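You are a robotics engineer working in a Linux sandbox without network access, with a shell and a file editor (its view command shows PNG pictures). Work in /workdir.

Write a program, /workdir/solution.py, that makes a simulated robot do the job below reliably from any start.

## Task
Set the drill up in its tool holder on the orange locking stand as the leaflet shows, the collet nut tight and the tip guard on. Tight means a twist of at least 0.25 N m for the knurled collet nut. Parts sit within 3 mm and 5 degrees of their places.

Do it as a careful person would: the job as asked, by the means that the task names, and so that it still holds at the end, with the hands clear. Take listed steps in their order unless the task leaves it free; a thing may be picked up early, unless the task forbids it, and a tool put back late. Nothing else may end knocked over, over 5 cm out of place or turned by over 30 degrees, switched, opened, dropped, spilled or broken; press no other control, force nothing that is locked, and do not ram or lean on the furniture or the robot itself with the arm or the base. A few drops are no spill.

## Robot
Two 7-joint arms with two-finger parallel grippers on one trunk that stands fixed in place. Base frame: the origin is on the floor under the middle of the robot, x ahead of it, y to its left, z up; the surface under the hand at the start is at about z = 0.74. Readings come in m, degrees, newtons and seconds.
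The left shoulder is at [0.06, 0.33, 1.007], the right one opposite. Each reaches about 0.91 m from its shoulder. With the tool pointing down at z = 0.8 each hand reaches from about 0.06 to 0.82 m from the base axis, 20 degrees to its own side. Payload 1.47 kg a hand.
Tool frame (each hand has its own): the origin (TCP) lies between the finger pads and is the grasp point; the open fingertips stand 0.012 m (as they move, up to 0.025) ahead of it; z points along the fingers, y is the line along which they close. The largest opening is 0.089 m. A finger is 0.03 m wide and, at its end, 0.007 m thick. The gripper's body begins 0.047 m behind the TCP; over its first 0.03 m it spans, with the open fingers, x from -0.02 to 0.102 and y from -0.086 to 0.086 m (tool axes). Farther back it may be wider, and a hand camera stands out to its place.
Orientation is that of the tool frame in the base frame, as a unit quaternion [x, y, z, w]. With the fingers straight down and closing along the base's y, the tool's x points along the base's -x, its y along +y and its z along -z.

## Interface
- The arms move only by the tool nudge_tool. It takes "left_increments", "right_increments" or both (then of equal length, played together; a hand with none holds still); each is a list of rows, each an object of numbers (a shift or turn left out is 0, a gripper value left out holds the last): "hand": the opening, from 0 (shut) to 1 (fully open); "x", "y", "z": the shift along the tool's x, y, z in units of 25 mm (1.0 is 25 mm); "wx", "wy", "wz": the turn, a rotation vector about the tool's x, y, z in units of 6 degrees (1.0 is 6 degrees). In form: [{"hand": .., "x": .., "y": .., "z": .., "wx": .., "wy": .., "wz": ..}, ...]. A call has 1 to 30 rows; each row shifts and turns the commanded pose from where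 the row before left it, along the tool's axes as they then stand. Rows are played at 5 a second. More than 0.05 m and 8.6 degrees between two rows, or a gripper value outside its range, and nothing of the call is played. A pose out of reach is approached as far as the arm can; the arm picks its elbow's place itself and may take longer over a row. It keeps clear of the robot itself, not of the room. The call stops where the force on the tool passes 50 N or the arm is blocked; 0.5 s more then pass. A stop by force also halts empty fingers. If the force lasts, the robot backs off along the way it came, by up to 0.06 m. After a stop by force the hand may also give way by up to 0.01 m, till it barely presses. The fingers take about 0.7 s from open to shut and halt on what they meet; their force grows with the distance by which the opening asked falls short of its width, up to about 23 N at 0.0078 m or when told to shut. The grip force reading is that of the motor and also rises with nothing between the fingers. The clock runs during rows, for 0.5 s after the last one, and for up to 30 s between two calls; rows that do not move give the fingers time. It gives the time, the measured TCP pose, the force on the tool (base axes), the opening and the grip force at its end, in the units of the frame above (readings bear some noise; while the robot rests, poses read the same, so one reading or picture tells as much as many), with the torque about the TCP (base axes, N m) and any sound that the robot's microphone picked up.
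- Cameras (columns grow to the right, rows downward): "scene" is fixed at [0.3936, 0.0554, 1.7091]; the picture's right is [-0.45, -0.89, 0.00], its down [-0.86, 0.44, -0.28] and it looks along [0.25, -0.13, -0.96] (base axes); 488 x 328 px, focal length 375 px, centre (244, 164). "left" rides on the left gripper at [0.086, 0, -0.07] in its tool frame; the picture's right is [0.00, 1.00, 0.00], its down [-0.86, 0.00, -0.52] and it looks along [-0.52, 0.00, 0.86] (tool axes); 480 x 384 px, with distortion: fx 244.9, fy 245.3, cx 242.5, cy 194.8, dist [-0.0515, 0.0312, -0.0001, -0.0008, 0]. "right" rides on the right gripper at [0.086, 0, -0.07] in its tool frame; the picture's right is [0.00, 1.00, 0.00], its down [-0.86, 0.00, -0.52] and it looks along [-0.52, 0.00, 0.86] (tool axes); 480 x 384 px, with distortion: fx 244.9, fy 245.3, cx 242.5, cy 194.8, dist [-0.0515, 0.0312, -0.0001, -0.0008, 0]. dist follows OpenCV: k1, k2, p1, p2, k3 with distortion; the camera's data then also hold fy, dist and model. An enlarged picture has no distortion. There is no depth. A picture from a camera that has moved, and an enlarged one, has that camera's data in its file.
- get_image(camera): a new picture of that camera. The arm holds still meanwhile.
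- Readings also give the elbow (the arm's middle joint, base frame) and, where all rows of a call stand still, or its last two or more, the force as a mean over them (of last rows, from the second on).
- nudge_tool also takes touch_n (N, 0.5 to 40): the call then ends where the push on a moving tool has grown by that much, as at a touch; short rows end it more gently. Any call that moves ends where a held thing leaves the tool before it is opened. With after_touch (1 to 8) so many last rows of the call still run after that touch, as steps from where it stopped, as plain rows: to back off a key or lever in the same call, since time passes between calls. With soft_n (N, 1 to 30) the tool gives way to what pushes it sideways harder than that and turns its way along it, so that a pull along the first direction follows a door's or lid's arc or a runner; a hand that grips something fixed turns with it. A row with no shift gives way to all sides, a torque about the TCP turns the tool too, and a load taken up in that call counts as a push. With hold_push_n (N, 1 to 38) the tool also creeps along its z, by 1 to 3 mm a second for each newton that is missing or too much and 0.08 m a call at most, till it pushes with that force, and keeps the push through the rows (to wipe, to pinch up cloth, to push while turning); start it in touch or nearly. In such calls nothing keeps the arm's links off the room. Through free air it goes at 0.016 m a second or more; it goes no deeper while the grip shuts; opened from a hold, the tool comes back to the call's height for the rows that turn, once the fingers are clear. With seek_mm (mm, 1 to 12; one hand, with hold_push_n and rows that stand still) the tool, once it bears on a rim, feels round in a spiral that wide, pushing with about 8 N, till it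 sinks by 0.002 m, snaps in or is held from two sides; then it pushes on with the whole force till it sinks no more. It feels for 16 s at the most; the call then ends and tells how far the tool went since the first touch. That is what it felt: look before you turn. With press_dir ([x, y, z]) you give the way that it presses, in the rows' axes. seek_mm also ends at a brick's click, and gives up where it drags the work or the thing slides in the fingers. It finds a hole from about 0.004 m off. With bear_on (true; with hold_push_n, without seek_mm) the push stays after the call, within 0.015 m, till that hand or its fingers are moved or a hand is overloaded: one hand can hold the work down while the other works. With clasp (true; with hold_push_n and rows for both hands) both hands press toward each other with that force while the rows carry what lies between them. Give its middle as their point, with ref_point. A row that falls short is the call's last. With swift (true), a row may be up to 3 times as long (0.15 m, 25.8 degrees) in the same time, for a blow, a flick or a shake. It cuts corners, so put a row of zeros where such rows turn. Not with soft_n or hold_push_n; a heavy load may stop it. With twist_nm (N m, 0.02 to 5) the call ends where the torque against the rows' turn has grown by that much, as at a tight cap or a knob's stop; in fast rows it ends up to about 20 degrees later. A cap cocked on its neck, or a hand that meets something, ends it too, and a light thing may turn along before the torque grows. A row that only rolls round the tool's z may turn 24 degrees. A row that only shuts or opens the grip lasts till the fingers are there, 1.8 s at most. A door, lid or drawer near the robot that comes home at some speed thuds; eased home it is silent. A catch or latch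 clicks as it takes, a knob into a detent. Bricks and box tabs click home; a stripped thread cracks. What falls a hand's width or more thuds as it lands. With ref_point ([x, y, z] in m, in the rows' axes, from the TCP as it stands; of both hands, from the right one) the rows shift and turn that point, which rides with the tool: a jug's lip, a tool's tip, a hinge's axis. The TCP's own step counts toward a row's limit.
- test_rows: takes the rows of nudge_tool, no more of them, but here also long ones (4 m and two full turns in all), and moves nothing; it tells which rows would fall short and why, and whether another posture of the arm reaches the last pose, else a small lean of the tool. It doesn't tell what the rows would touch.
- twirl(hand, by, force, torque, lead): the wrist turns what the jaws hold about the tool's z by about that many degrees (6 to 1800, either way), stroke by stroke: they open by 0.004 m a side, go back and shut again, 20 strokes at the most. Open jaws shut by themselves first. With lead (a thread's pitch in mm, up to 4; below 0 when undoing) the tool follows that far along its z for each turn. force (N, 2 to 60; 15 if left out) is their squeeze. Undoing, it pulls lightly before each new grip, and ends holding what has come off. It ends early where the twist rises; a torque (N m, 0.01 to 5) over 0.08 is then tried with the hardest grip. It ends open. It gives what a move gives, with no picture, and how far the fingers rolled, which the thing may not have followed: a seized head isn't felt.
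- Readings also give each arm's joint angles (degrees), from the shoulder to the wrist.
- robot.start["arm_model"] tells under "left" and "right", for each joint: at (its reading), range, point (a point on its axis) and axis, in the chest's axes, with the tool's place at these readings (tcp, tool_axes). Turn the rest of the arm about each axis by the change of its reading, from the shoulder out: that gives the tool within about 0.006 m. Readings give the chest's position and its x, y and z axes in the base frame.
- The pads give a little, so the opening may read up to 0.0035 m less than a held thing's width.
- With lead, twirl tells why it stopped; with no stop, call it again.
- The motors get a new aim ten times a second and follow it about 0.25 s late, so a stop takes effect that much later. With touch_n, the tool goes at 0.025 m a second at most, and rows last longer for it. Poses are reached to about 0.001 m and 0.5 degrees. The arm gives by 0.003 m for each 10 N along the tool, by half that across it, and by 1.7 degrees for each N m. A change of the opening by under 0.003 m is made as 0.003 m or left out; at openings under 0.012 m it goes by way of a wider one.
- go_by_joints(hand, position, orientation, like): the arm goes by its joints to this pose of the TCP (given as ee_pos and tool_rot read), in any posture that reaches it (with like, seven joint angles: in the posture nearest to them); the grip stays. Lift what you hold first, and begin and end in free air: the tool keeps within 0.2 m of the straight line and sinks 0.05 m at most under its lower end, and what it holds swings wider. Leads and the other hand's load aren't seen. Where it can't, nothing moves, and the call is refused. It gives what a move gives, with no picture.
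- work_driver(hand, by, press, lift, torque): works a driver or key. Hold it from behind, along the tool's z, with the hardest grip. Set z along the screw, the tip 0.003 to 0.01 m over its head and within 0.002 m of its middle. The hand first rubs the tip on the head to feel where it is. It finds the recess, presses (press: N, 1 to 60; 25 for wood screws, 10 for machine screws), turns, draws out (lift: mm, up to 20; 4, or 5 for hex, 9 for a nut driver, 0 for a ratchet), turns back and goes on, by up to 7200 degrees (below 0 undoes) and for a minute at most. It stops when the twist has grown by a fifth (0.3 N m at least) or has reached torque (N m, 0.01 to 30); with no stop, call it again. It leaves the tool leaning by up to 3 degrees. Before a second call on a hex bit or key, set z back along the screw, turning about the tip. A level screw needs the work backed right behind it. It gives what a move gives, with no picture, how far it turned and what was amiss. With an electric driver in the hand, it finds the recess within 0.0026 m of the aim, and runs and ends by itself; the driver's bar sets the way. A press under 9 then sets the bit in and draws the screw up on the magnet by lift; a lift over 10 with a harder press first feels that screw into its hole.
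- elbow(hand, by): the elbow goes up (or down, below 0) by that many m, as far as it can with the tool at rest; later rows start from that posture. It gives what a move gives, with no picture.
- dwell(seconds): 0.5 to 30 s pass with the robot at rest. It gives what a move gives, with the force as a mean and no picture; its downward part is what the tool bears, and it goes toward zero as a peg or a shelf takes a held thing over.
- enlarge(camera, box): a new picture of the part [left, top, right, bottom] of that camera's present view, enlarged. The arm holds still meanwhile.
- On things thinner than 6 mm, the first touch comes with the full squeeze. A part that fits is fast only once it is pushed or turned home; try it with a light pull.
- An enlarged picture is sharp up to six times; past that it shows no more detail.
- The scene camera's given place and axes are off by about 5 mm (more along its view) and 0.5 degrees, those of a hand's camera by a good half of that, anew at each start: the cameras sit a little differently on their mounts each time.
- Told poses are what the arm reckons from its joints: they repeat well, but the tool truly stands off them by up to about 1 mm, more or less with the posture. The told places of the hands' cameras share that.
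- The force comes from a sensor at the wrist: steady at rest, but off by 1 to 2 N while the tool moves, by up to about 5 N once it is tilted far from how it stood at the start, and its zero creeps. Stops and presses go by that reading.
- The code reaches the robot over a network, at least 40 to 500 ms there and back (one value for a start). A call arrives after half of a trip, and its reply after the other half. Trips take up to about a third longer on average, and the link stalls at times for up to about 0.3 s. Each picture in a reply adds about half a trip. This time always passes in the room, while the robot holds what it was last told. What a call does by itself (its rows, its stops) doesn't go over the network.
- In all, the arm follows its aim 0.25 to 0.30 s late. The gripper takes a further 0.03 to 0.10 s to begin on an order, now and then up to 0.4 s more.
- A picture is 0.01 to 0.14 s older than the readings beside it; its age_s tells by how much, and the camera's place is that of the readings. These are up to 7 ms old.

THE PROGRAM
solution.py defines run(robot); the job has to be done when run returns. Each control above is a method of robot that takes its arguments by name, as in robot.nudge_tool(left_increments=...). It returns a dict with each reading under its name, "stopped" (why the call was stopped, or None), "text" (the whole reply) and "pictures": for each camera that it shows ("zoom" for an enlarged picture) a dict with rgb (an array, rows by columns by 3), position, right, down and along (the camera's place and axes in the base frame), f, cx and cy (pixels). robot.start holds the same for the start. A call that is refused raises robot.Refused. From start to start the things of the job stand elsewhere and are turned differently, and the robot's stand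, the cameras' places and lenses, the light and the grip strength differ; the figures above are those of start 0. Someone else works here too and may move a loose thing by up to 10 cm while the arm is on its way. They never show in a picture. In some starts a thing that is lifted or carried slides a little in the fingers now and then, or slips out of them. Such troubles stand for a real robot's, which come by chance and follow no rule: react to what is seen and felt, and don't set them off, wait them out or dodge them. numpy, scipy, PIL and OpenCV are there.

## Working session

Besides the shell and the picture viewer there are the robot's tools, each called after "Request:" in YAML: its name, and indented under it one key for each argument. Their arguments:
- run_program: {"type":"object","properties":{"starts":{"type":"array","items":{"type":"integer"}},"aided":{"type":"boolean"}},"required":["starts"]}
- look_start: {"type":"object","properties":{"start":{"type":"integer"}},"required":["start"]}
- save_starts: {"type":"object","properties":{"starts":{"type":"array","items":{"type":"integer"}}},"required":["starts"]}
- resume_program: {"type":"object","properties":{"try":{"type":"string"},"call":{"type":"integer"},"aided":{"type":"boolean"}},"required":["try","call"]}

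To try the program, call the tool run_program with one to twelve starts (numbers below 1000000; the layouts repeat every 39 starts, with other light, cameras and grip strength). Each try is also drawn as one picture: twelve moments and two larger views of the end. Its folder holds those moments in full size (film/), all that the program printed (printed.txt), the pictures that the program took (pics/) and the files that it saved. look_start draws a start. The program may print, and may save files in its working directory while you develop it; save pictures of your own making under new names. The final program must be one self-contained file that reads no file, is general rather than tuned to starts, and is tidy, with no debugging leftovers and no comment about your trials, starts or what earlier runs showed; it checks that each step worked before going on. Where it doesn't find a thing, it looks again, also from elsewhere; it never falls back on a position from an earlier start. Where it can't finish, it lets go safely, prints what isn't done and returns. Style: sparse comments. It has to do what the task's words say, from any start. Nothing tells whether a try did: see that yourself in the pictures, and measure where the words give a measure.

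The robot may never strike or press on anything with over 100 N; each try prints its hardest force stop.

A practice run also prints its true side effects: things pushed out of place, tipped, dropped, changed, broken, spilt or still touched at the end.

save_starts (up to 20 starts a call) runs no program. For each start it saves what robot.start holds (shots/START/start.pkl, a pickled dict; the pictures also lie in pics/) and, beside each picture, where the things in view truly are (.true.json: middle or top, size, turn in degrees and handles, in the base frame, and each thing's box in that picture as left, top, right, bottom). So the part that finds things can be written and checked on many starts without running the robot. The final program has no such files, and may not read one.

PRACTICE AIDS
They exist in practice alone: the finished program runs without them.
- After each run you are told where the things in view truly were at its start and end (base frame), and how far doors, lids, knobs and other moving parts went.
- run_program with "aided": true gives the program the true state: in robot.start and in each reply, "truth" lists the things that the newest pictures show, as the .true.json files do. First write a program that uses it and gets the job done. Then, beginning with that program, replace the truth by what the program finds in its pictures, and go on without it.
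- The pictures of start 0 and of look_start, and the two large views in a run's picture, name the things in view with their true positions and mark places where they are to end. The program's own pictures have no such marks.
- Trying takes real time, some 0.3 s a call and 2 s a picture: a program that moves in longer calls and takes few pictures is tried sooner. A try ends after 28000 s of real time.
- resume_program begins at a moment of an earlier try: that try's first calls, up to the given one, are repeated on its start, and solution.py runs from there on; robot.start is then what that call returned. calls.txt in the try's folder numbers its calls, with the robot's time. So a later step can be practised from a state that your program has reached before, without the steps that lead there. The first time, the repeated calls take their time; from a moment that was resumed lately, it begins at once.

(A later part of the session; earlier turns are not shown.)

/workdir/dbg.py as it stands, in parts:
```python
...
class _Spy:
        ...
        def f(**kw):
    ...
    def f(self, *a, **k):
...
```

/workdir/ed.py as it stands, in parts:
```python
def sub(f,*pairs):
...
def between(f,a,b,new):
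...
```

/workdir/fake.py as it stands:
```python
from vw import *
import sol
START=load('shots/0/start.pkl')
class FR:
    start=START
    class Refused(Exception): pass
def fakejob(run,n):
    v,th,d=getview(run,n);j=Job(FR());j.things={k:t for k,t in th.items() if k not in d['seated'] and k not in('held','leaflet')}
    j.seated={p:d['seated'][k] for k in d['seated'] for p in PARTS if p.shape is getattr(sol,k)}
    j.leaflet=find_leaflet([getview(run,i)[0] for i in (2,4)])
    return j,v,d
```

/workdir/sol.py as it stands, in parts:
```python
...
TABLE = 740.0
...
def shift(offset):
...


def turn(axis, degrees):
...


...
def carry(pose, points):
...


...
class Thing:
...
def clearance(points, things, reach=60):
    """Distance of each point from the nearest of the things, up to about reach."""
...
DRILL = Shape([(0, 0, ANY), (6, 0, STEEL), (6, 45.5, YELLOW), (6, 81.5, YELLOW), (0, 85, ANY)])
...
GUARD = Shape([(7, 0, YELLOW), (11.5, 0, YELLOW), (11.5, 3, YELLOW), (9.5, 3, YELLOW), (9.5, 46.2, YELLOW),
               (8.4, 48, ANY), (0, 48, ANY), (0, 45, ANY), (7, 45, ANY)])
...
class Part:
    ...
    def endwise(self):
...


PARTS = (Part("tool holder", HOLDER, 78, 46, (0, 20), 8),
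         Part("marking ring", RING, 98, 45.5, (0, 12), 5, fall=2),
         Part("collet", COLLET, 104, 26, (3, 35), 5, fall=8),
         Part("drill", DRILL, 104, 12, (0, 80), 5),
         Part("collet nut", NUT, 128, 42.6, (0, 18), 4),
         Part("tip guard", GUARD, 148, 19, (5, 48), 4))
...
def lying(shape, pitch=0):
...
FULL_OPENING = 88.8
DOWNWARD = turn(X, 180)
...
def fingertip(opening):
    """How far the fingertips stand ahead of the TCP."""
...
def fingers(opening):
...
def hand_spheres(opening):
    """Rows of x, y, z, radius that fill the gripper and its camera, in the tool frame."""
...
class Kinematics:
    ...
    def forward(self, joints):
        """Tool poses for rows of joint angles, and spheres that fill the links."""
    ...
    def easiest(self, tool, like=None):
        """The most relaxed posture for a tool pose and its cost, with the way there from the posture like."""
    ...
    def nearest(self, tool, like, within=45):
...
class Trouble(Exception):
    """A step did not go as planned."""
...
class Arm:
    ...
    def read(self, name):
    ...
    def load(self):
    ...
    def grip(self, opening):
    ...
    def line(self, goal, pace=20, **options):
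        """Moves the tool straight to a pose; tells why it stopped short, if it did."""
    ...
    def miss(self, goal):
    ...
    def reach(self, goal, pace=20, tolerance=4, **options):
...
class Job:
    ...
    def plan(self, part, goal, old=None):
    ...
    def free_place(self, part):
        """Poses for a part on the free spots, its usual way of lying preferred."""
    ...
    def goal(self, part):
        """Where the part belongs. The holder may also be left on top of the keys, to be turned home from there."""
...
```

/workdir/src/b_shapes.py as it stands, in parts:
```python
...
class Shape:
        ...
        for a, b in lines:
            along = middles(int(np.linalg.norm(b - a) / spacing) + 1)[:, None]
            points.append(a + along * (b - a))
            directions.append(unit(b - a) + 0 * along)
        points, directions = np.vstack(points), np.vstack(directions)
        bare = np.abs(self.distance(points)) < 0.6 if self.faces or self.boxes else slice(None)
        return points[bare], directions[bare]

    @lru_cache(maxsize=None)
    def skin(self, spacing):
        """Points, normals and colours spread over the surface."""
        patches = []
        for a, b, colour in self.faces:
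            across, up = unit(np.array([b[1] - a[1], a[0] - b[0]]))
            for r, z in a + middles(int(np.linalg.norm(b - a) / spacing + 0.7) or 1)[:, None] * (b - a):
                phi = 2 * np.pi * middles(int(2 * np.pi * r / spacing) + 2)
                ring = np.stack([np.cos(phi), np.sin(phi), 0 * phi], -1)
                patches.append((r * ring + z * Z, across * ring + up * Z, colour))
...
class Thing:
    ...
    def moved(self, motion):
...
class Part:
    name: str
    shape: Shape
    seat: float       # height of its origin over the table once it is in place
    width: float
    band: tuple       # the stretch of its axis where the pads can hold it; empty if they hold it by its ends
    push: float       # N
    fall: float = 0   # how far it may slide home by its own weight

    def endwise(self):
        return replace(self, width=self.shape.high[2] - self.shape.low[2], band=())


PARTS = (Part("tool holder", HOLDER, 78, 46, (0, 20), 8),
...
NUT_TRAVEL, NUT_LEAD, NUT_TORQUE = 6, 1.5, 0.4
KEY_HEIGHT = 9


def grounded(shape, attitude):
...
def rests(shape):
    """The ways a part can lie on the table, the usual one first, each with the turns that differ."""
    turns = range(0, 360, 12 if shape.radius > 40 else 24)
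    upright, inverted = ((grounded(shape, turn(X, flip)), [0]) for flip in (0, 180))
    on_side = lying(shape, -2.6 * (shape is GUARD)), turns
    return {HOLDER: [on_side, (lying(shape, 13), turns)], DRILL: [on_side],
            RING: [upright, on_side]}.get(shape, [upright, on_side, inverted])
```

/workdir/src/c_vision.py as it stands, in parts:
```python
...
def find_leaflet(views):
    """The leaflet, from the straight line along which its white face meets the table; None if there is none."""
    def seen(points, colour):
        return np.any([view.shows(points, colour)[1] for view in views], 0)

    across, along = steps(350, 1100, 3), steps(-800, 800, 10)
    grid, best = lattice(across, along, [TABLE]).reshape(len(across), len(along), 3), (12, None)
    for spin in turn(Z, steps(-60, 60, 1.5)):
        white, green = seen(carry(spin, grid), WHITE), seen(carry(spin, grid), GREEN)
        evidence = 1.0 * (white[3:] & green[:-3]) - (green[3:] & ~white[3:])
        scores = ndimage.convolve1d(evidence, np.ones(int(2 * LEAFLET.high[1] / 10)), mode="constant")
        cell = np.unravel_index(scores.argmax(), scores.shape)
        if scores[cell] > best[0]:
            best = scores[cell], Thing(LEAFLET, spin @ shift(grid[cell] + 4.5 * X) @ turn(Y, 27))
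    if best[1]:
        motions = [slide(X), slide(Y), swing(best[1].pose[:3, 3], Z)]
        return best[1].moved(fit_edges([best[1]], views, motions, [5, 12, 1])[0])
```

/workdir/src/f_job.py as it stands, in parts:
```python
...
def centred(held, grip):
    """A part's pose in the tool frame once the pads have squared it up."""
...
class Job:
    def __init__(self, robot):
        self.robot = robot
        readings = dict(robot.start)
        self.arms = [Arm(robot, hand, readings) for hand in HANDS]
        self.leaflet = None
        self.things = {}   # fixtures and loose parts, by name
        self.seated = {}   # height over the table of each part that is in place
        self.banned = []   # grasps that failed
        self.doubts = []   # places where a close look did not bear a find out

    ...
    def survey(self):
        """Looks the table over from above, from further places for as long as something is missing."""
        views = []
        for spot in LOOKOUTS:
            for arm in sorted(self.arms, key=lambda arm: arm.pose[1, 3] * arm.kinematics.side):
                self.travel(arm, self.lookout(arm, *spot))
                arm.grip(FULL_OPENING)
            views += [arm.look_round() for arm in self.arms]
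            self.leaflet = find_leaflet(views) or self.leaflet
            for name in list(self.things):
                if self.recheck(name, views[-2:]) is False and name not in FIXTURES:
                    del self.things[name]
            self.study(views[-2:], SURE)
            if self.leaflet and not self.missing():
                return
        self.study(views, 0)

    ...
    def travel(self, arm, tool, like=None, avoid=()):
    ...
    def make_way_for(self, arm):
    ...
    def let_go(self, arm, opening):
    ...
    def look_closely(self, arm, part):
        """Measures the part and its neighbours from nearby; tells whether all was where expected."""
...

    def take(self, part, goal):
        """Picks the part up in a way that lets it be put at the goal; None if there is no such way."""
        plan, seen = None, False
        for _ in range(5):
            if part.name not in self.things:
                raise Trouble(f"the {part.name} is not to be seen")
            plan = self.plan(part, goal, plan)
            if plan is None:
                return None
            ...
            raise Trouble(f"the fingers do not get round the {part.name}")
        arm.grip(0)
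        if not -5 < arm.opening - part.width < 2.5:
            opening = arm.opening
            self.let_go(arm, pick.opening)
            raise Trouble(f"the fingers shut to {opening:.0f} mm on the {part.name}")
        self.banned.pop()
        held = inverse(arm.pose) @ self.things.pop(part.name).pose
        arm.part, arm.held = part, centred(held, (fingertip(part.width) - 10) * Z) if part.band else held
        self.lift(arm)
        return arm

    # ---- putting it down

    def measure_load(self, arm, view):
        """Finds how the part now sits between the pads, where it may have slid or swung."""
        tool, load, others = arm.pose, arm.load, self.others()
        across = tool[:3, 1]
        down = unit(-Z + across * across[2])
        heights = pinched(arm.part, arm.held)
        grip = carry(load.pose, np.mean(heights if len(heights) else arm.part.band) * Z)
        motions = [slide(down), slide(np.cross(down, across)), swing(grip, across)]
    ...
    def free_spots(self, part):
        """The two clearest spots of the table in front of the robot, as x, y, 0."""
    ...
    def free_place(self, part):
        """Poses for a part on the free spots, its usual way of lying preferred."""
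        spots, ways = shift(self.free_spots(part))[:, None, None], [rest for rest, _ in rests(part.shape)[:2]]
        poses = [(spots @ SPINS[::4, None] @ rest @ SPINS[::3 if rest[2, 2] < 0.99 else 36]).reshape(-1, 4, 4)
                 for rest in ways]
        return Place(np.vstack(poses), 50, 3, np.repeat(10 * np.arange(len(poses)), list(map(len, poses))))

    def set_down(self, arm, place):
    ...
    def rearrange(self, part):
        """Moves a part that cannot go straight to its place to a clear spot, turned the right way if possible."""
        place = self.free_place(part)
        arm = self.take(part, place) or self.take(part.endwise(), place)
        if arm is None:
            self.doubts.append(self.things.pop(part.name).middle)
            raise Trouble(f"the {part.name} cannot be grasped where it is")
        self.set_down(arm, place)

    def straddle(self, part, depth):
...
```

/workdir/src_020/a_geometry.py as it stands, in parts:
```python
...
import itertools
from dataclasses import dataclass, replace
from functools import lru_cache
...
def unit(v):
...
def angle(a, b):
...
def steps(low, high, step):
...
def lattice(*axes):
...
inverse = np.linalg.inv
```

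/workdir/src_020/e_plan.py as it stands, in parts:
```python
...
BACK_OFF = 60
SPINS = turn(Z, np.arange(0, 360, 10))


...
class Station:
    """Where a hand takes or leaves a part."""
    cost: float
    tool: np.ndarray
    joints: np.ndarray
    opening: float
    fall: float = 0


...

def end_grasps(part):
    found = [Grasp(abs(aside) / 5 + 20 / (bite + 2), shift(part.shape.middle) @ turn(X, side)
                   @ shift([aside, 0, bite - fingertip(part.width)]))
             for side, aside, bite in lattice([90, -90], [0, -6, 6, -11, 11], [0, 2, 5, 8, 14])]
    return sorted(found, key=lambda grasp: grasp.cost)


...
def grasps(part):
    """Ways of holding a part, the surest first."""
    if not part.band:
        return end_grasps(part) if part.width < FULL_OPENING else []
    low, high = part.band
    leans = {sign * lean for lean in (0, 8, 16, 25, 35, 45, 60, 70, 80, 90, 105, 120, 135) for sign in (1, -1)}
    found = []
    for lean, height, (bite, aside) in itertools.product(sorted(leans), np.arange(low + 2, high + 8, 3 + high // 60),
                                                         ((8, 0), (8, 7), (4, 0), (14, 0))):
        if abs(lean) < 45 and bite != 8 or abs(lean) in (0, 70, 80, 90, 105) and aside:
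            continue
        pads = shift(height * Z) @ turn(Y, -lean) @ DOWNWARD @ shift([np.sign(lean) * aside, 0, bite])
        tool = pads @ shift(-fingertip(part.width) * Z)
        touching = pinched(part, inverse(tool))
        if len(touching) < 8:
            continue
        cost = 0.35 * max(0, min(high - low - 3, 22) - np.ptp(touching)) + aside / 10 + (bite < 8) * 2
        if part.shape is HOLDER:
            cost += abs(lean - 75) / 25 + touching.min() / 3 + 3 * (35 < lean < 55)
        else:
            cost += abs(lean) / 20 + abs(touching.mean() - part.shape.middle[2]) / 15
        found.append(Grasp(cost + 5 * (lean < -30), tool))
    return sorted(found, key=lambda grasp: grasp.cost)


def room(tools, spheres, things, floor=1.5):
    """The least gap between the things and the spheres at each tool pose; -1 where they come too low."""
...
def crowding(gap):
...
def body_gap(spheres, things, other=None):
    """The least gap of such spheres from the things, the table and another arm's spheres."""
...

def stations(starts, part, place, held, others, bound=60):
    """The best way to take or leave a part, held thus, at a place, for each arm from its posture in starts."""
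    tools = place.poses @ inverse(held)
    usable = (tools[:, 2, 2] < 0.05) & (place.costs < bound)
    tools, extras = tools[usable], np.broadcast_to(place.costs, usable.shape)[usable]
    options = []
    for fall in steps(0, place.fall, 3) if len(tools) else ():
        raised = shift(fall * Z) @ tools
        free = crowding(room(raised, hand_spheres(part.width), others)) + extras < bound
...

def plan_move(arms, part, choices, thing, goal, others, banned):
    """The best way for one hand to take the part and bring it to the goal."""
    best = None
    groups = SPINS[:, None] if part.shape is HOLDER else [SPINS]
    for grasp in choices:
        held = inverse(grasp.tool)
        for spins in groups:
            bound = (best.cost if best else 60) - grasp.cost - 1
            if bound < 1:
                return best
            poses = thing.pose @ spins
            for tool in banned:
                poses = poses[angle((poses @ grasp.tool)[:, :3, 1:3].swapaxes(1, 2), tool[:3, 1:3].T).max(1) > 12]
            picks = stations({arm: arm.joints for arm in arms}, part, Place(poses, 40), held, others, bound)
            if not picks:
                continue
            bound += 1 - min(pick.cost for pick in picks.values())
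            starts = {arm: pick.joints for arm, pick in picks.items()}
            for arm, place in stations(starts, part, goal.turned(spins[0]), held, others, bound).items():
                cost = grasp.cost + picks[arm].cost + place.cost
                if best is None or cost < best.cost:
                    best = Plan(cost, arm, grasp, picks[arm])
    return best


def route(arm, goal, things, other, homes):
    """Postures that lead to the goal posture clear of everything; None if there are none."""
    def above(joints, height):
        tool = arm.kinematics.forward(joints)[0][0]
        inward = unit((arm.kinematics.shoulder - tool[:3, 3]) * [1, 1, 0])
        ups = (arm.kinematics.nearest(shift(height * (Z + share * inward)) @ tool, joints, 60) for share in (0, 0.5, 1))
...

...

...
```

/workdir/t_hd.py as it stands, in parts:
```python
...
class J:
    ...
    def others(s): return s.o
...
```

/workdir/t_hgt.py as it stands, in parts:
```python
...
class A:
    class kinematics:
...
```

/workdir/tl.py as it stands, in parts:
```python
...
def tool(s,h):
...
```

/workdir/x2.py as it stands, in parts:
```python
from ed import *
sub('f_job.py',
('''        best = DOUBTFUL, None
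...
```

View /workdir/v/sc.png

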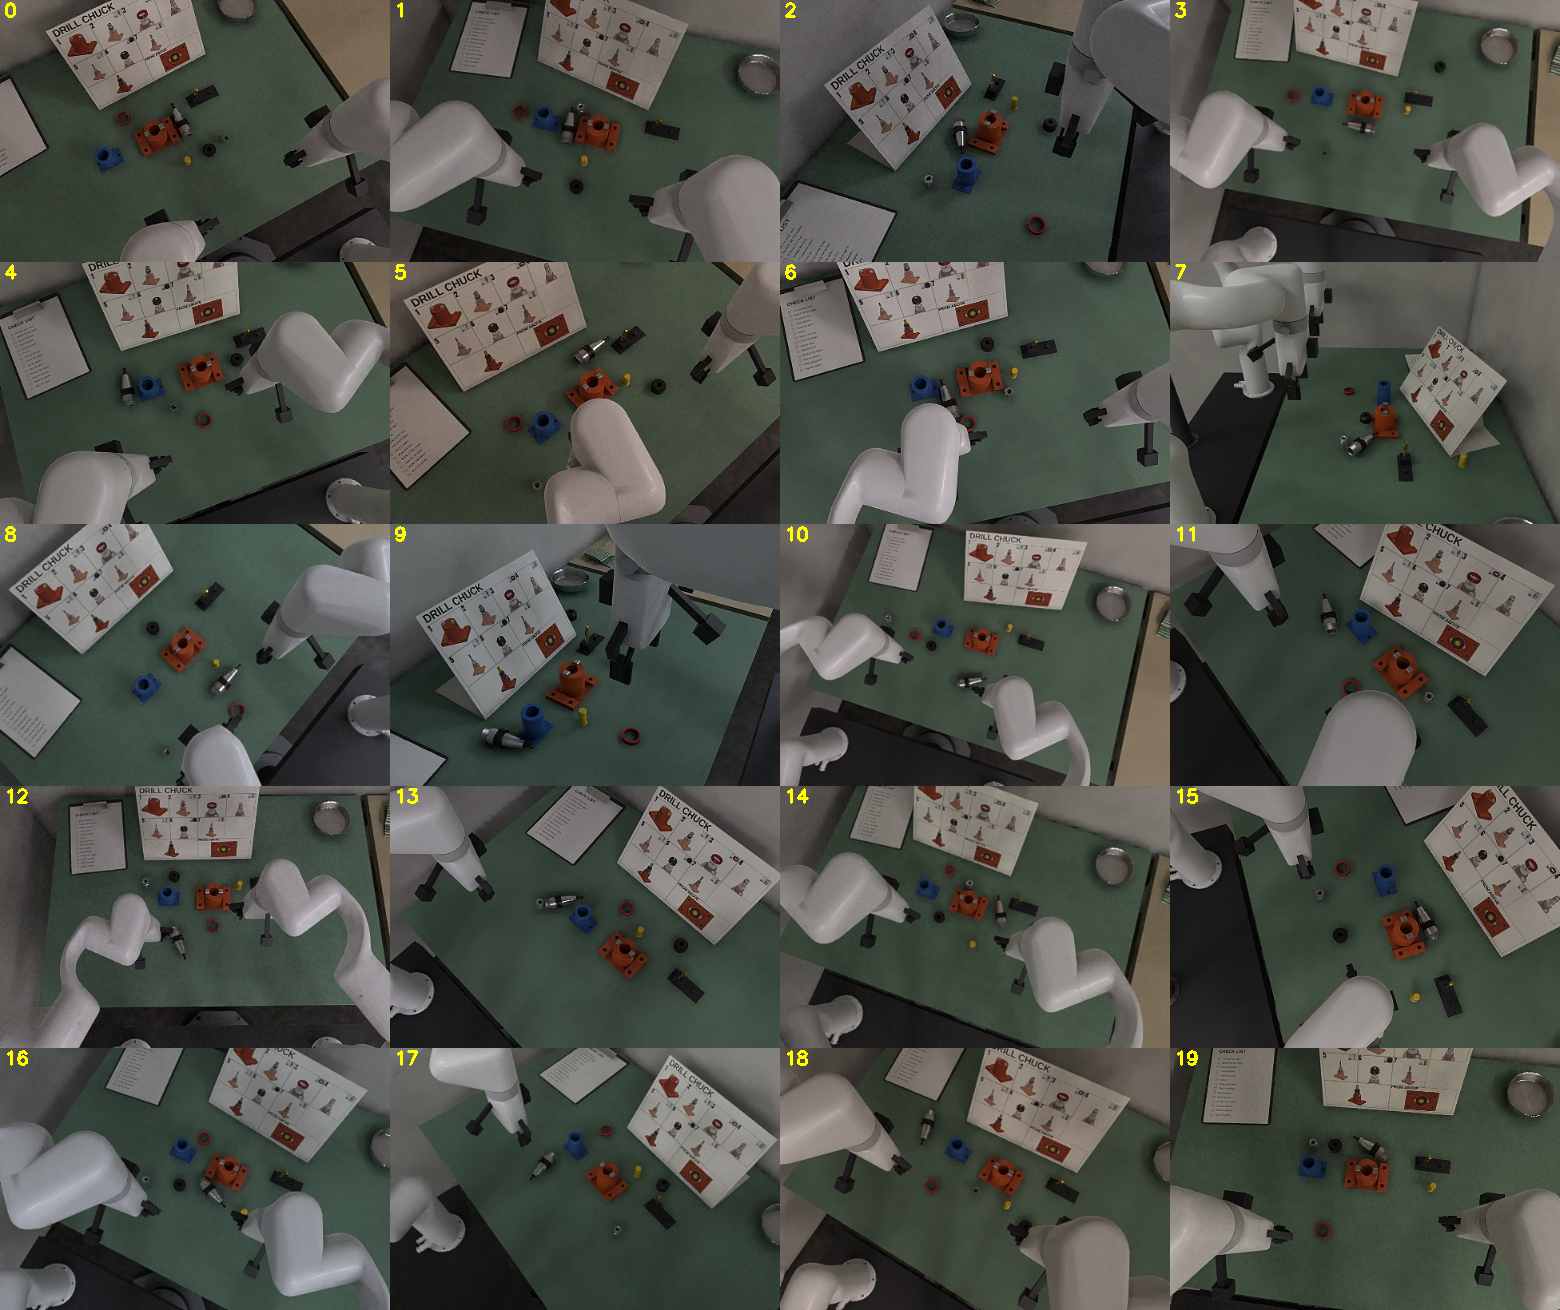

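```bash
cd /workdir; grep -h "TROUBLE.*left the fingers" runs/01[4789]_*/log.txt runs/021_*/log.txt | awk '{print $4,$6,$7}' | sort | uniq -c; ls -d runs/01[4789]_* runs/021_* | wc -l; cat t_dr.py drop.py; grep -h "TROUBLE.*left the fingers" runs/012_*/log.txt | head
```

```text
      1 install>insert>approach>travel collet left
      1 install>insert>approach>travel collet nut
      2 install>insert>approach>travel drill left
      3 install>insert>approach>travel tool holder
      2 install>take>lift collet left
      2 install>take>lift collet nut
      3 install>take>lift drill left
      2 install>take>lift marking ring
      1 install>take>lift tip guard
      7 install>take>lift tool holder
60
from fake import *
part=PARTS[3]
def show(tag,th,q,T): print(tag,th and ((th.middle-np.array(T['centre'])*1e3).round(1),th.pose[:3,2].round(2)),'true tilt',T['tilt'],'yaw',T['yaw'],'q %.2f'%q,flush=True)
for run,ns in (('020_start156',range(32,40)),('020_start170',range(42,50)),('020_start158',range(44,48)),('020_start172',(47,))):
    for n in ns:
        j,v,d=fakejob(run,n);T=tr(d,'bit')
        if not T or not v.holds(v.project(np.array(T['centre'])*1e3)): continue
        t=time.time();r=surest(search(DRILL,a,b,v,j.others('drill')) for a,b in rests(DRILL));show(f'{run} {n} {time.time()-t:.0f}s',*r,T)
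for run,n in (('020_start170',50),('020_start170',59),('020_start170',68),('020_start170',77),('020_start158',97)):
    j,v,d=fakejob(run,n);T=tr(d,'bit');t=time.time()
    r=examine(j.things['drill'],v,j.others('drill'));show(f'EX {run} {n} {time.time()-t:.0f}s',*r,T)
# ---- development: practise drops
_D = dict(rng=None, due={})
def _drop(arm):
    rng = _D["rng"]; part = arm.part; _D["due"][part.name] = "done"
    a = rng.normal(0, 1, 4) * [0.25, 0.25, 0.6, 0.6] * rng.uniform(0.2, 1)
    row = dict(x=float(a[0]), y=float(a[1]), wx=float(np.clip(a[2], -.9, .9)), wy=float(np.clip(a[3], -.9, .9)))
    _log("DROP", part.name, "from", arm.load.middle)
    arm.part = None; arm.aimed = None
    arm.nudge([dict(row, hand=(part.width + 6) / FULL_OPENING), row, row, {}, {}, {}]); arm.grip(0)
    if arm.opening > 5:
        arm.part = part; return
    raise Dropped(f"practice drop of the {part.name}")
def _due(arm):
    if _D["rng"] is None: _D["rng"] = np.random.default_rng(int(arm.robot.start["pictures"]["scene"]["rgb"].sum()) + _SEED)
    return arm.part and _D["due"].setdefault(arm.part.name, _D["rng"].choice(["lift", "travel"], p=[.6, .4]) if arm.part.name in _WHICH else "done")
_lift0 = Job.lift
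def _lift(self, arm, *a):
    if _due(arm) == "lift":
        arm.line(shift(_D["rng"].uniform(25, 75) * Z) @ arm.pose, pace=12); _drop(arm)
    return _lift0(self, arm, *a)
Job.lift = _lift
_go0 = Arm.go
def _go(self, joints, *a):
    if _due(self) == "travel":
        _go0(self, self.joints + (joints - self.joints) * _D["rng"].uniform(0.1, 0.9)); _drop(self)
    return _go0(self, joints, *a)
Arm.go = _go
_SEED = 2; _WHICH = [p.name for p in PARTS]
[60 t119] TROUBLE install>insert>travel the marking ring left the fingers
[77 t130] TROUBLE install>take>lift the tool holder left the fingers
[155 t262] TROUBLE install>take>lift the collet nut left the fingers
[211 t318] TROUBLE install>take>lift the collet nut left the fingers
[244 t353] TROUBLE install>take>lift the collet nut left the fingers
[78 t149] TROUBLE recover>lift the tool holder left the fingers
```

```bash
cd /workdir && export OMP_NUM_THREADS=1 OPENBLAS_NUM_THREADS=1 && cat > t_near.py <<'E'
from fake import *
rng=np.random.default_rng(int(sys.argv[1]));part=PARTS[int(sys.argv[2])]
runs=[r[5:] for r in sorted(glob.glob('runs/021_*'))]
res={}
for run in runs[int(sys.argv[1])::2]:
    n=next(int(f[-7:-4]) for f in sorted(glob.glob(f'runs/{run}/v*.pkl')) if len(load(f)['seated'])==int(sys.argv[2]) and 'look_closely' in load(f)['stack']) if run!='021_start205' or int(sys.argv[2])<4 else None
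    if n is None: continue
    j,v,d=fakejob(run,n)
    for k in range(8):
        name=rng.choice(['orange stand','orange stand','blue stand','drill rack']);fx=j.things[name];others=j.others(part.name)
        side=rng.integers(4)*90;yaw=side+rng.choice([0,0,rng.uniform(-40,40)])
        rest=lying(part.shape,-2.6*(part.shape is GUARD));base=fx.pose@shift(-TABLE*Z)
        skin=part.shape.skin(3)[0];pose=None
        off=rng.uniform(-40,40);flip=rng.choice([-90,90])
        for r in np.arange(140,0,-1.):
            p=base@turn(Z,side)@shift([r,off,0])@turn(Z,yaw-side+flip)@rest
            if clearance(carry(p,skin),others).min()<0.7: break
            pose=p
        if pose is None or r<2: continue
        j.things[part.name]=Thing(part.shape,pose);t=time.time()
        a=j.plan(part,j.goal(part));b=a or j.plan(part,j.free_place(part));c=b or (part.shape is not DRILL and j.plan(part.endwise(),j.free_place(part)))
        out='direct' if a else 'rearr' if b else 'end' if c else 'NONE'
        res.setdefault(name,[]).append(out)
        print(run[4:],name,'side',side,'yaw %.0f off %.0f r %.0f'%(yaw-side,off,r),out,c and '%.0f'%c.cost,'%.0fs'%(time.time()-t),flush=True)
for k,r in res.items(): print(k,{o:r.count(o) for o in set(r)})
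E
(timeout 550 python3 t_near.py 0 3 > v/s0.txt 2>&1 &) ; timeout 550 python3 t_near.py 1 3 > v/s1.txt 2>&1; sleep 15; cat v/s0.txt v/s1.txt
```

```text
start195 drill rack side 180 yaw 0 off -39 r 26 direct 19 2s
start195 blue stand side 180 yaw 0 off -40 r 33 rearr 12 2s
start195 orange stand side 270 yaw -37 off -26 r 87 direct 14 1s
start195 orange stand side 0 yaw 0 off 12 r 51 NONE False 2s
start195 orange stand side 180 yaw 0 off 38 r 137 direct 22 2s
start195 orange stand side 180 yaw 12 off -9 r 58 NONE False 3s
start197 blue stand side 180 yaw -14 off -13 r 40 NONE False 3s
start197 orange stand side 0 yaw 0 off -21 r 51 NONE False 3s
start197 drill rack side 270 yaw -35 off -28 r 80 direct 14 1s
start197 drill rack side 90 yaw 24 off -36 r 51 direct 20 2s
start197 blue stand side 90 yaw -24 off 6 r 62 rearr 11 2s
start201 drill rack side 180 yaw 0 off -3 r 26 NONE False 3s
start201 drill rack side 270 yaw 0 off 23 r 84 direct 14 1s
start201 orange stand side 0 yaw 18 off 37 r 60 NONE False 3s
start205 orange stand side 0 yaw 0 off 26 r 51 NONE False 3s
start205 blue stand side 0 yaw 0 off -38 r 33 rearr 13 2s
start205 drill rack side 180 yaw 0 off 1 r 26 NONE False 2s
start205 drill rack side 270 yaw 0 off -35 r 84 rearr 11 2s
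start205 blue stand side 90 yaw -6 off 5 r 50 direct 21 1s
start209 orange stand side 0 yaw -17 off 4 r 62 direct 18 2s
start209 drill rack side 270 yaw 0 off -7 r 84 direct 18 2s
start209 orange stand side 270 yaw 10 off -10 r 78 rearr 26 3s
start209 orange stand side 180 yaw 0 off -28 r 102 direct 15 2s
start209 orange stand side 0 yaw 0 off 16 r 51 NONE False 3s
start213 blue stand side 90 yaw 0 off 25 r 47 direct 16 1s
start213 orange stand side 180 yaw 0 off 20 r 94 direct 16 1s
start213 orange stand side 180 yaw -27 off 33 r 83 direct 21 2s
start213 blue stand side 180 yaw 6 off 2 r 37 NONE False 3s
drill rack {'rearr': 1, 'NONE': 2, 'direct': 5}
blue stand {'rearr': 3, 'NONE': 2, 'direct': 2}
orange stand {'rearr': 1, 'NONE': 6, 'direct': 6}
start196 orange stand side 180 yaw 0 off 36 r 51 NONE False 3s
start196 blue stand side 180 yaw -38 off 3 r 57 direct 13 1s
start196 orange stand side 270 yaw 0 off 38 r 71 rearr 15 3s
start196 blue stand side 0 yaw 0 off -31 r 33 rearr 13 2s
start199 orange stand side 180 yaw 0 off 33 r 96 direct 15 1s
start199 orange stand side 0 yaw 2 off -35 r 52 NONE False 3s
start199 orange stand side 180 yaw 0 off -19 r 51 NONE False 3s
start199 orange stand side 0 yaw 0 off 23 r 51 NONE False 2s
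start199 blue stand side 90 yaw -39 off 18 r 71 direct 14 1s
start203 orange stand side 270 yaw 0 off 11 r 71 NONE False 2s
start203 drill rack side 270 yaw 37 off -1 r 102 direct 14 1s
start203 orange stand side 270 yaw 0 off -38 r 71 rearr 12 2s
start203 orange stand side 180 yaw 34 off 31 r 135 rearr 11 2s
start203 orange stand side 180 yaw -20 off -23 r 65 direct 25 2s
start203 drill rack side 270 yaw -35 off -27 r 80 direct 21 2s
start203 blue stand side 90 yaw 0 off -6 r 47 direct 20 2s
start207 blue stand side 0 yaw 11 off 18 r 110 rearr 11 3s
start207 blue stand side 180 yaw -6 off 11 r 37 NONE False 3s
start207 orange stand side 270 yaw -13 off -24 r 76 rearr 27 4s
start207 drill rack side 270 yaw 0 off -34 r 84 direct 15 1s
start207 drill rack side 90 yaw 0 off -30 r 89 direct 20 2s
start207 orange stand side 180 yaw 27 off -11 r 67 rearr 11 2s
start211 orange stand side 270 yaw 0 off 21 r 71 direct 21 1s
start211 blue stand side 0 yaw 0 off -29 r 33 direct 21 1s
start211 drill rack side 180 yaw 23 off 22 r 41 direct 14 1s
start211 drill rack side 180 yaw 0 off -8 r 26 rearr 18 2s
start211 blue stand side 90 yaw 28 off 19 r 51 direct 18 1s
start211 blue stand side 0 yaw -9 off 27 r 39 rearr 13 2s
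start214 blue stand side 90 yaw 0 off 15 r 47 direct 17 2s
start214 blue stand side 180 yaw 0 off 35 r 33 rearr 12 3s
start214 drill rack side 0 yaw 39 off -11 r 49 rearr 11 2s
start214 drill rack side 180 yaw 0 off 0 r 89 direct 13 1s
start214 orange stand side 0 yaw 0 off -17 r 51 NONE False 3s
start214 blue stand side 180 yaw -5 off 32 r 36 rearr 12 2s
start214 orange stand side 0 yaw 0 off -19 r 51 NONE False 3s
start214 orange stand side 270 yaw 0 off 10 r 71 NONE False 3s
orange stand {'direct': 3, 'NONE': 8, 'rearr': 5}
blue stand {'NONE': 1, 'direct': 6, 'rearr': 5}
drill rack {'direct': 6, 'rearr': 2}
```

```bash
cd /workdir && export OMP_NUM_THREADS=1 OPENBLAS_NUM_THREADS=1 && cp -r src src_021 && python3 - <<'E'
from ed import *
sub('a_geometry.py',("from dataclasses import dataclass, replace","from dataclasses import dataclass"))
sub('b_shapes.py',
("""    band: tuple       # the stretch of its axis where the pads can hold it; empty if they hold it by its ends
""","""    band: tuple       # the stretch of its axis where the pads can hold it
"""),
("""
    def endwise(self):
        return replace(self, width=self.shape.high[2] - self.shape.low[2], band=())
""",""),
("""DRILL: [on_side],""","""DRILL: [on_side, upright],"""),
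("""KEY_HEIGHT = 9
""","""KEY_HEIGHT = 9
LEAFLET_LEAN = 27
"""))
sub('c_vision.py',("turn(Y, 27))","turn(Y, LEAFLET_LEAN))"))
between('e_plan.py',"def end_grasps(part):","@lru_cache(maxsize=None)\ndef grasps","")
sub('e_plan.py',
("""    if not part.band:
        return end_grasps(part) if part.width < FULL_OPENING else []
""",""),
("""SPINS = turn(Z, np.arange(0, 360, 10))
""","""RETREAT = shift(-np.array([0, 8, 20, 38, BACK_OFF])[:, None, None] * Z)
SPINS = turn(Z, np.arange(0, 360, 10))
"""))
between('e_plan.py',"def stations(starts","def plan_move(",'''def cheapest(starts, options, onward, others, bound):
    """For each arm, from its posture in starts, the best of the stations from which its hand can also go onward."""
    best, options = {}, sorted(options, key=lambda option: option.cost)
    for arm, like in starts.items():
        limit, tried = bound, set()
        for option in options:
            if option.cost >= limit:
                break
            if option.tool[:3, :3].tobytes() in tried:
                continue
            tried.add(option.tool[:3, :3].tobytes())
            joints, strain = arm.kinematics.easiest(option.tool, like)
            ends = shift(onward) @ option.tool, option.tool @ shift(-BACK_OFF * Z)
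            if (option.cost + strain < limit and all(arm.kinematics.nearest(end, joints) is not None for end in ends)
                    and body_gap(arm.kinematics.forward(joints)[1], others)[0] > 10):
                limit = option.cost + strain
                best[arm] = replace(option, cost=limit, joints=joints)
    return best


def stations(starts, part, place, held, others, bound=60):
    """The best way to take or leave a part, held thus, at a place, for each arm from its posture in starts."""
    tools = place.poses @ inverse(held)
    usable = (tools[:, 2, 2] < 0.05) & (place.costs < bound)
    tools, extras = tools[usable], np.broadcast_to(place.costs, usable.shape)[usable]
    options = []
    for fall in steps(0, place.fall, 3) if len(tools) else ():
        raised = shift(fall * Z) @ tools
        free = crowding(room(raised, hand_spheres(part.width), others)) + extras < bound
        raised = raised[free]
        lifts = shift(np.array([0, 12, 30, 55])[:, None, None] * Z)
        shut = room(lifts @ raised, hand_spheres(part.width), others).min(0)
        for opening in np.minimum((part.width + 12, part.width + 6), FULL_OPENING) if len(raised) else ():
            spheres = hand_spheres(opening)
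            own = clearance(carry(RETREAT[:, 0], spheres[:, :3]), [Thing(part.shape, held)]) - spheres[:, 3]
            gaps = np.minimum(room(raised @ RETREAT, spheres, others).min(0), shut)
            costs = crowding(gaps) + crowding(own.min()) + extras[free] + fall / 8
            options += [Station(cost, tool, opening, fall) for cost, tool in zip(costs, raised) if cost < bound]
    return cheapest(starts, options, place.rise * Z, others, bound)


@dataclass
class Plan:
    cost: float
    arm: Arm
    pick: Station
    grasp: Grasp = None
    stroke: np.ndarray = None


''')
sub('e_plan.py',
("""    joints: np.ndarray
    opening: float
    fall: float = 0
""","""    opening: float = 0
    fall: float = 0
    joints: np.ndarray = None
"""),
("best = Plan(cost, arm, grasp, picks[arm])","best = Plan(cost, arm, picks[arm], grasp)"),
("""def route(arm""",'''def plan_shove(arms, thing, spot, stroke, others):
    """The best way to push the thing at that spot by a level stroke, with the tips of the shut fingers."""
    spheres, ahead = hand_spheres(0), unit(stroke)
    slants = turn(X, steps(-30, 30, 10))[:, None, None] @ turn(Y, [0, -20, -40, -55])[:, None] @ DOWNWARD @ SPINS[::3]
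    corners = lattice([-11.7, 0, 11.7], [-3.5, 3.5], [fingertip(0) - 3.3])
    heading = turn(Z, np.degrees(np.arctan2(ahead[1], ahead[0])))
    tools = (shift(spot - 14 * ahead) @ heading @ slants.reshape(-1, 1, 4, 4) @ shift(-corners)).reshape(-1, 4, 4)
    tools = tools[room(tools, spheres, [thing]) > 7]
    stroke = stroke + 10 * ahead
    sweep = shift(np.linspace(0 * stroke, stroke, 10)[:, None])
    gaps = room(np.concatenate([tools @ RETREAT, sweep @ tools]), spheres, others).min(0)
    costs = crowding(gaps) + angle(tools[:, :3, 2], -Z) / 30 + 5 * (tools[:, :3, 0] @ ahead < -0.3)
    picks = cheapest({arm: arm.joints for arm in arms}, map(Station, costs, tools), stroke, others, 60)
    plans = (Plan(pick.cost, arm, pick, stroke=stroke) for arm, pick in picks.items())
    return min(plans, key=lambda plan: plan.cost, default=None)


def shoves(thing, others):
    """Spots and strokes that push a lying part lengthwise into the open, the most useful first."""
    skin, found = carry(thing.pose, thing.shape.skin(6)[0]), []
    ends = carry(thing.pose, np.outer([thing.shape.low[2], thing.shape.high[2]], Z))
    for (spot, other_end), veer, length in itertools.product((ends, ends[::-1]), (0, -15, 15), (45, 70, 100)):
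        stroke = carry(turn(Z, veer), length * unit((other_end - spot) * [1, 1, 0]))
        gaps = clearance(skin + np.linspace(0 * stroke, stroke, 10)[:, None], others, 35)
        gain = gaps[-1].mean() - gaps[0].mean()
        if abs(thing.pose[2, 2]) < 0.5 and gain > 5 and gaps.min() > min(gaps[0].min(), 0) - 2:
            found.append((length / 8 + abs(veer) / 5 - gain, spot, stroke))
    return [(spot, stroke) for _, spot, stroke in sorted(found, key=lambda option: option[0])]


def route(arm'''))
sub('a_geometry.py',("from dataclasses import dataclass","from dataclasses import dataclass, replace"))

between('f_job.py',"    def take(self, part, goal):","        arm.grip(0)\n        if not -5",'''    def close_in(self, part, planner):
        """Brings a hand to the part as the planner says, which plans anew after a close look; gives the plan."""
        plan, seen = None, False
        for _ in range(5):
            if part.name not in self.things:
                raise Trouble(f"the {part.name} is not to be seen")
            plan = planner(plan)
            if plan is None:
                return None
            arm, pick = plan.arm, plan.pick
            hover = pick.tool @ shift(-BACK_OFF * Z)
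            if seen and arm.miss(hover) < 25 and np.abs(arm.joints - pick.joints).max() < 60:
                break
            self.make_way_for(arm)
            self.banned.append(pick.tool)
            self.travel(arm, hover, pick.joints)
            self.banned.pop()
            arm.grip(pick.opening)
            seen = self.look_closely(arm, part)
        else:
            raise Trouble(f"the {part.name} could not be made out")
        self.banned.append(pick.tool)
        arm.grip(pick.opening)
        arm.reach(hover, tolerance=1.5)
        arm.reach(pick.tool @ shift(-20 * Z), pace=10, tolerance=1.3, touch_n=4)
        if not arm.line(pick.tool, pace=5, touch_n=4) and arm.miss(pick.tool) > 1.3:
            arm.line(pick.tool, pace=5, touch_n=4)
        if arm.miss(pick.tool) > 4:
            self.let_go(arm, pick.opening)
            raise Trouble(f"the fingers do not get down to the {part.name}")
        return plan

    def take(self, part, goal):
        """Picks the part up in a way that lets it be put at the goal; None if there is no such way."""
        plan = self.close_in(part, lambda old: self.plan(part, goal, old))
        if plan is None:
            return None
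        arm, pick = plan.arm, plan.pick
''')
sub('f_job.py',
("centred(held, (fingertip(part.width) - 10) * Z) if part.band else held","centred(held, (fingertip(part.width) - 10) * Z)"),
("""        self.leaflet = None
""","""        self.leaflet = self.first_leaflet = None
"""),
("""            self.leaflet = find_leaflet(views) or self.leaflet
""","""            self.leaflet = find_leaflet(views) or self.leaflet
            self.first_leaflet = self.first_leaflet or self.leaflet
"""),
("""        spots, ways = shift(self.free_spots(part))[:, None, None], [rest for rest, _ in rests(part.shape)[:2]]
""","""        spots = shift(self.free_spots(part))[:, None, None]
        ways = [rest for rest, _ in rests(part.shape)[:1 if part.shape is DRILL else 2]]
"""),
("""    # ---- putting it down
""",'''    def plan_room(self, part, old):
        """A push that makes room for the fingers: the leaflet a little way back, or else the part along the table."""
        thing, others = self.things[part.name], self.others(part.name)
        arms, corners = [old.arm] if old else self.arms, carry(thing.pose, thing.shape.corners)
        if self.leaflet and clearance(corners, [self.leaflet]).min() < 25:
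            away = unit(self.leaflet.pose[:3, 0] * [1, 1, 0])
            length = min(32, 40 - away @ (self.leaflet.middle - self.first_leaflet.middle))
            along = np.clip(carry(inverse(self.leaflet.pose), thing.middle)[1], -180, 180)
            spot = carry(self.leaflet.pose, np.array([0, along, (corners[:, 2].max() - TABLE + 15) * 1.12]))
            loose = [other for other in self.others() if other is not self.leaflet]
            plan = length > 8 and plan_shove(arms, self.leaflet, spot, length * away, loose)
            if plan:
                return plan
        return next(filter(None, (plan_shove(arms, thing, *shove, others) for shove in shoves(thing, others))), None)

    def make_room(self, part):
        plan = self.close_in(part, lambda old: self.plan_room(part, old))
        place = self.things.pop(part.name).middle
        if plan is None:
            self.doubts.append(place)
            raise Trouble(f"the {part.name} cannot be grasped where it is")
        self.banned.clear()
        plan.arm.line(shift(plan.stroke) @ plan.pick.tool, pace=4, touch_n=6)
        plan.arm.line(plan.pick.tool, pace=5, touch_n=4)
        self.let_go(plan.arm, 0)
        self.survey()

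    # ---- putting it down
'''),
("""        arm = self.take(part, place) or self.take(part.endwise(), place)
        if arm is None:
            self.doubts.append(self.things.pop(part.name).middle)
            raise Trouble(f"the {part.name} cannot be grasped where it is")
        self.set_down(arm, place)
""","""        arm = self.take(part, place)
        if arm is None:
            return self.make_room(part)
        self.set_down(arm, place)
"""))
E
python3 build.py && python3 - <<'E'
s=open('t_near.py').read()
s=s.replace("(part.shape is not DRILL and j.plan(part.endwise(),j.free_place(part)))","j.plan_room(part,None)").replace("'end' if c","'shove' if c")
s=s.replace("j,v,d=fakejob(run,n)","j,v,d=fakejob(run,n);j.first_leaflet=j.leaflet")
s=s.replace("        res.setdefault","""        if out=='shove':
            j.things[part.name]=j.things[part.name].moved(shift(c.stroke-10*unit(c.stroke)));out+='+' if j.plan(part,j.free_place(part)) else '-'
            print('   stroke',c.stroke.round(),'tool z',c.pick.tool[:3,2].round(2),'x',c.pick.tool[:3,0].round(2))
        res.setdefault""")
open('t_near.py','w').write(s)
E
(timeout 550 python3 t_near.py 0 3 > v/s0.txt 2>&1 &) ; timeout 550 python3 t_near.py 1 3 > v/s1.txt 2>&1; sleep 15; cat v/s0.txt v/s1.txt | grep -v -E "direct [0-9]|rearr [0-9]"
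```

```text
start195 orange stand side 0 yaw 0 off 12 r 51 NONE None 4s
   stroke [  -6. -110.    0.] tool z [ 0.5  -0.03 -0.87] x [-0.05 -1.    0.  ]
start195 orange stand side 180 yaw 12 off -9 r 58 shove+ 6 4s
   stroke [-27. -48.   0.] tool z [-0.  0. -1.] x [ 0.87 -0.49 -0.  ]
start197 blue stand side 180 yaw -14 off -13 r 40 shove+ 2 3s
   stroke [ -0. -55.   0.] tool z [-0.29 -0.82 -0.5 ] x [-0.08 -0.5   0.86]
start197 orange stand side 0 yaw 0 off -21 r 51 shove+ 10 3s
   stroke [ -29. -106.    0.] tool z [-0.  0. -1.] x [ 0.96 -0.27 -0.  ]
start201 drill rack side 180 yaw 0 off -3 r 26 shove+ 2 4s
start201 orange stand side 0 yaw 18 off 37 r 60 NONE None 3s
   stroke [ 14. -53.   0.] tool z [-0. -0. -1.] x [ 0.26  0.97 -0.  ]
start205 orange stand side 0 yaw 0 off 26 r 51 shove- 10 3s
   stroke [ -29. -106.    0.] tool z [-0.  0. -1.] x [ 0.97 -0.26 -0.  ]
start205 drill rack side 180 yaw 0 off 1 r 26 shove+ 2 2s
start209 orange stand side 0 yaw 0 off 16 r 51 NONE None 4s
   stroke [-29.  75.   0.] tool z [ 0.  0. -1.] x [0.93 0.36 0.  ]
start213 blue stand side 180 yaw 6 off 2 r 37 shove+ 3 3s
drill rack {'rearr': 1, 'direct': 5, 'shove+': 2}
blue stand {'rearr': 3, 'direct': 2, 'shove+': 2}
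orange stand {'shove+': 2, 'NONE': 3, 'shove-': 1, 'rearr': 1, 'direct': 6}
   stroke [-21.  77.   0.] tool z [ 0.  0. -1.] x [-0.26 -0.97 -0.  ]
start196 orange stand side 180 yaw 0 off 36 r 51 shove+ 13 4s
   stroke [18. 78.  0.] tool z [-0.33  0.08 -0.94] x [0.22 0.97 0.  ]
start199 orange stand side 0 yaw 2 off -35 r 52 shove+ 11 4s
   stroke [-14. -53.   0.] tool z [-0.  0. -1.] x [-0.25  0.97  0.  ]
start199 orange stand side 180 yaw 0 off -19 r 51 shove- 14 4s
   stroke [ 14. -53.   0.] tool z [-0. -0. -1.] x [ 0.26  0.96 -0.  ]
start199 orange stand side 0 yaw 0 off 23 r 51 shove- 10 4s
   stroke [-106.  -29.    0.] tool z [-0.  0. -1.] x [ 0.26 -0.96 -0.  ]
start203 orange stand side 270 yaw 0 off 11 r 71 shove+ 3 4s
   stroke [-17. 109.   0.] tool z [ 0.  0. -1.] x [0.99 0.16 0.  ]
start207 blue stand side 180 yaw -6 off 11 r 37 shove+ 2 3s
   stroke [14. 53.  0.] tool z [ 0. -0. -1.] x [ 0.26 -0.97  0.  ]
start214 orange stand side 0 yaw 0 off -17 r 51 shove- 17 3s
   stroke [14. 53.  0.] tool z [ 0. -0. -1.] x [ 0.26 -0.97  0.  ]
start214 orange stand side 0 yaw 0 off -19 r 51 shove- 15 3s
   stroke [-106.  -28.    0.] tool z [-0.  0. -1.] x [ 0.26 -0.97 -0.  ]
start214 orange stand side 270 yaw 0 off 10 r 71 shove+ 3 3s
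orange stand {'rearr': 5, 'shove+': 4, 'shove-': 4, 'direct': 3}
blue stand {'rearr': 5, 'shove+': 1, 'direct': 6}
drill rack {'rearr': 2, 'direct': 6}
```

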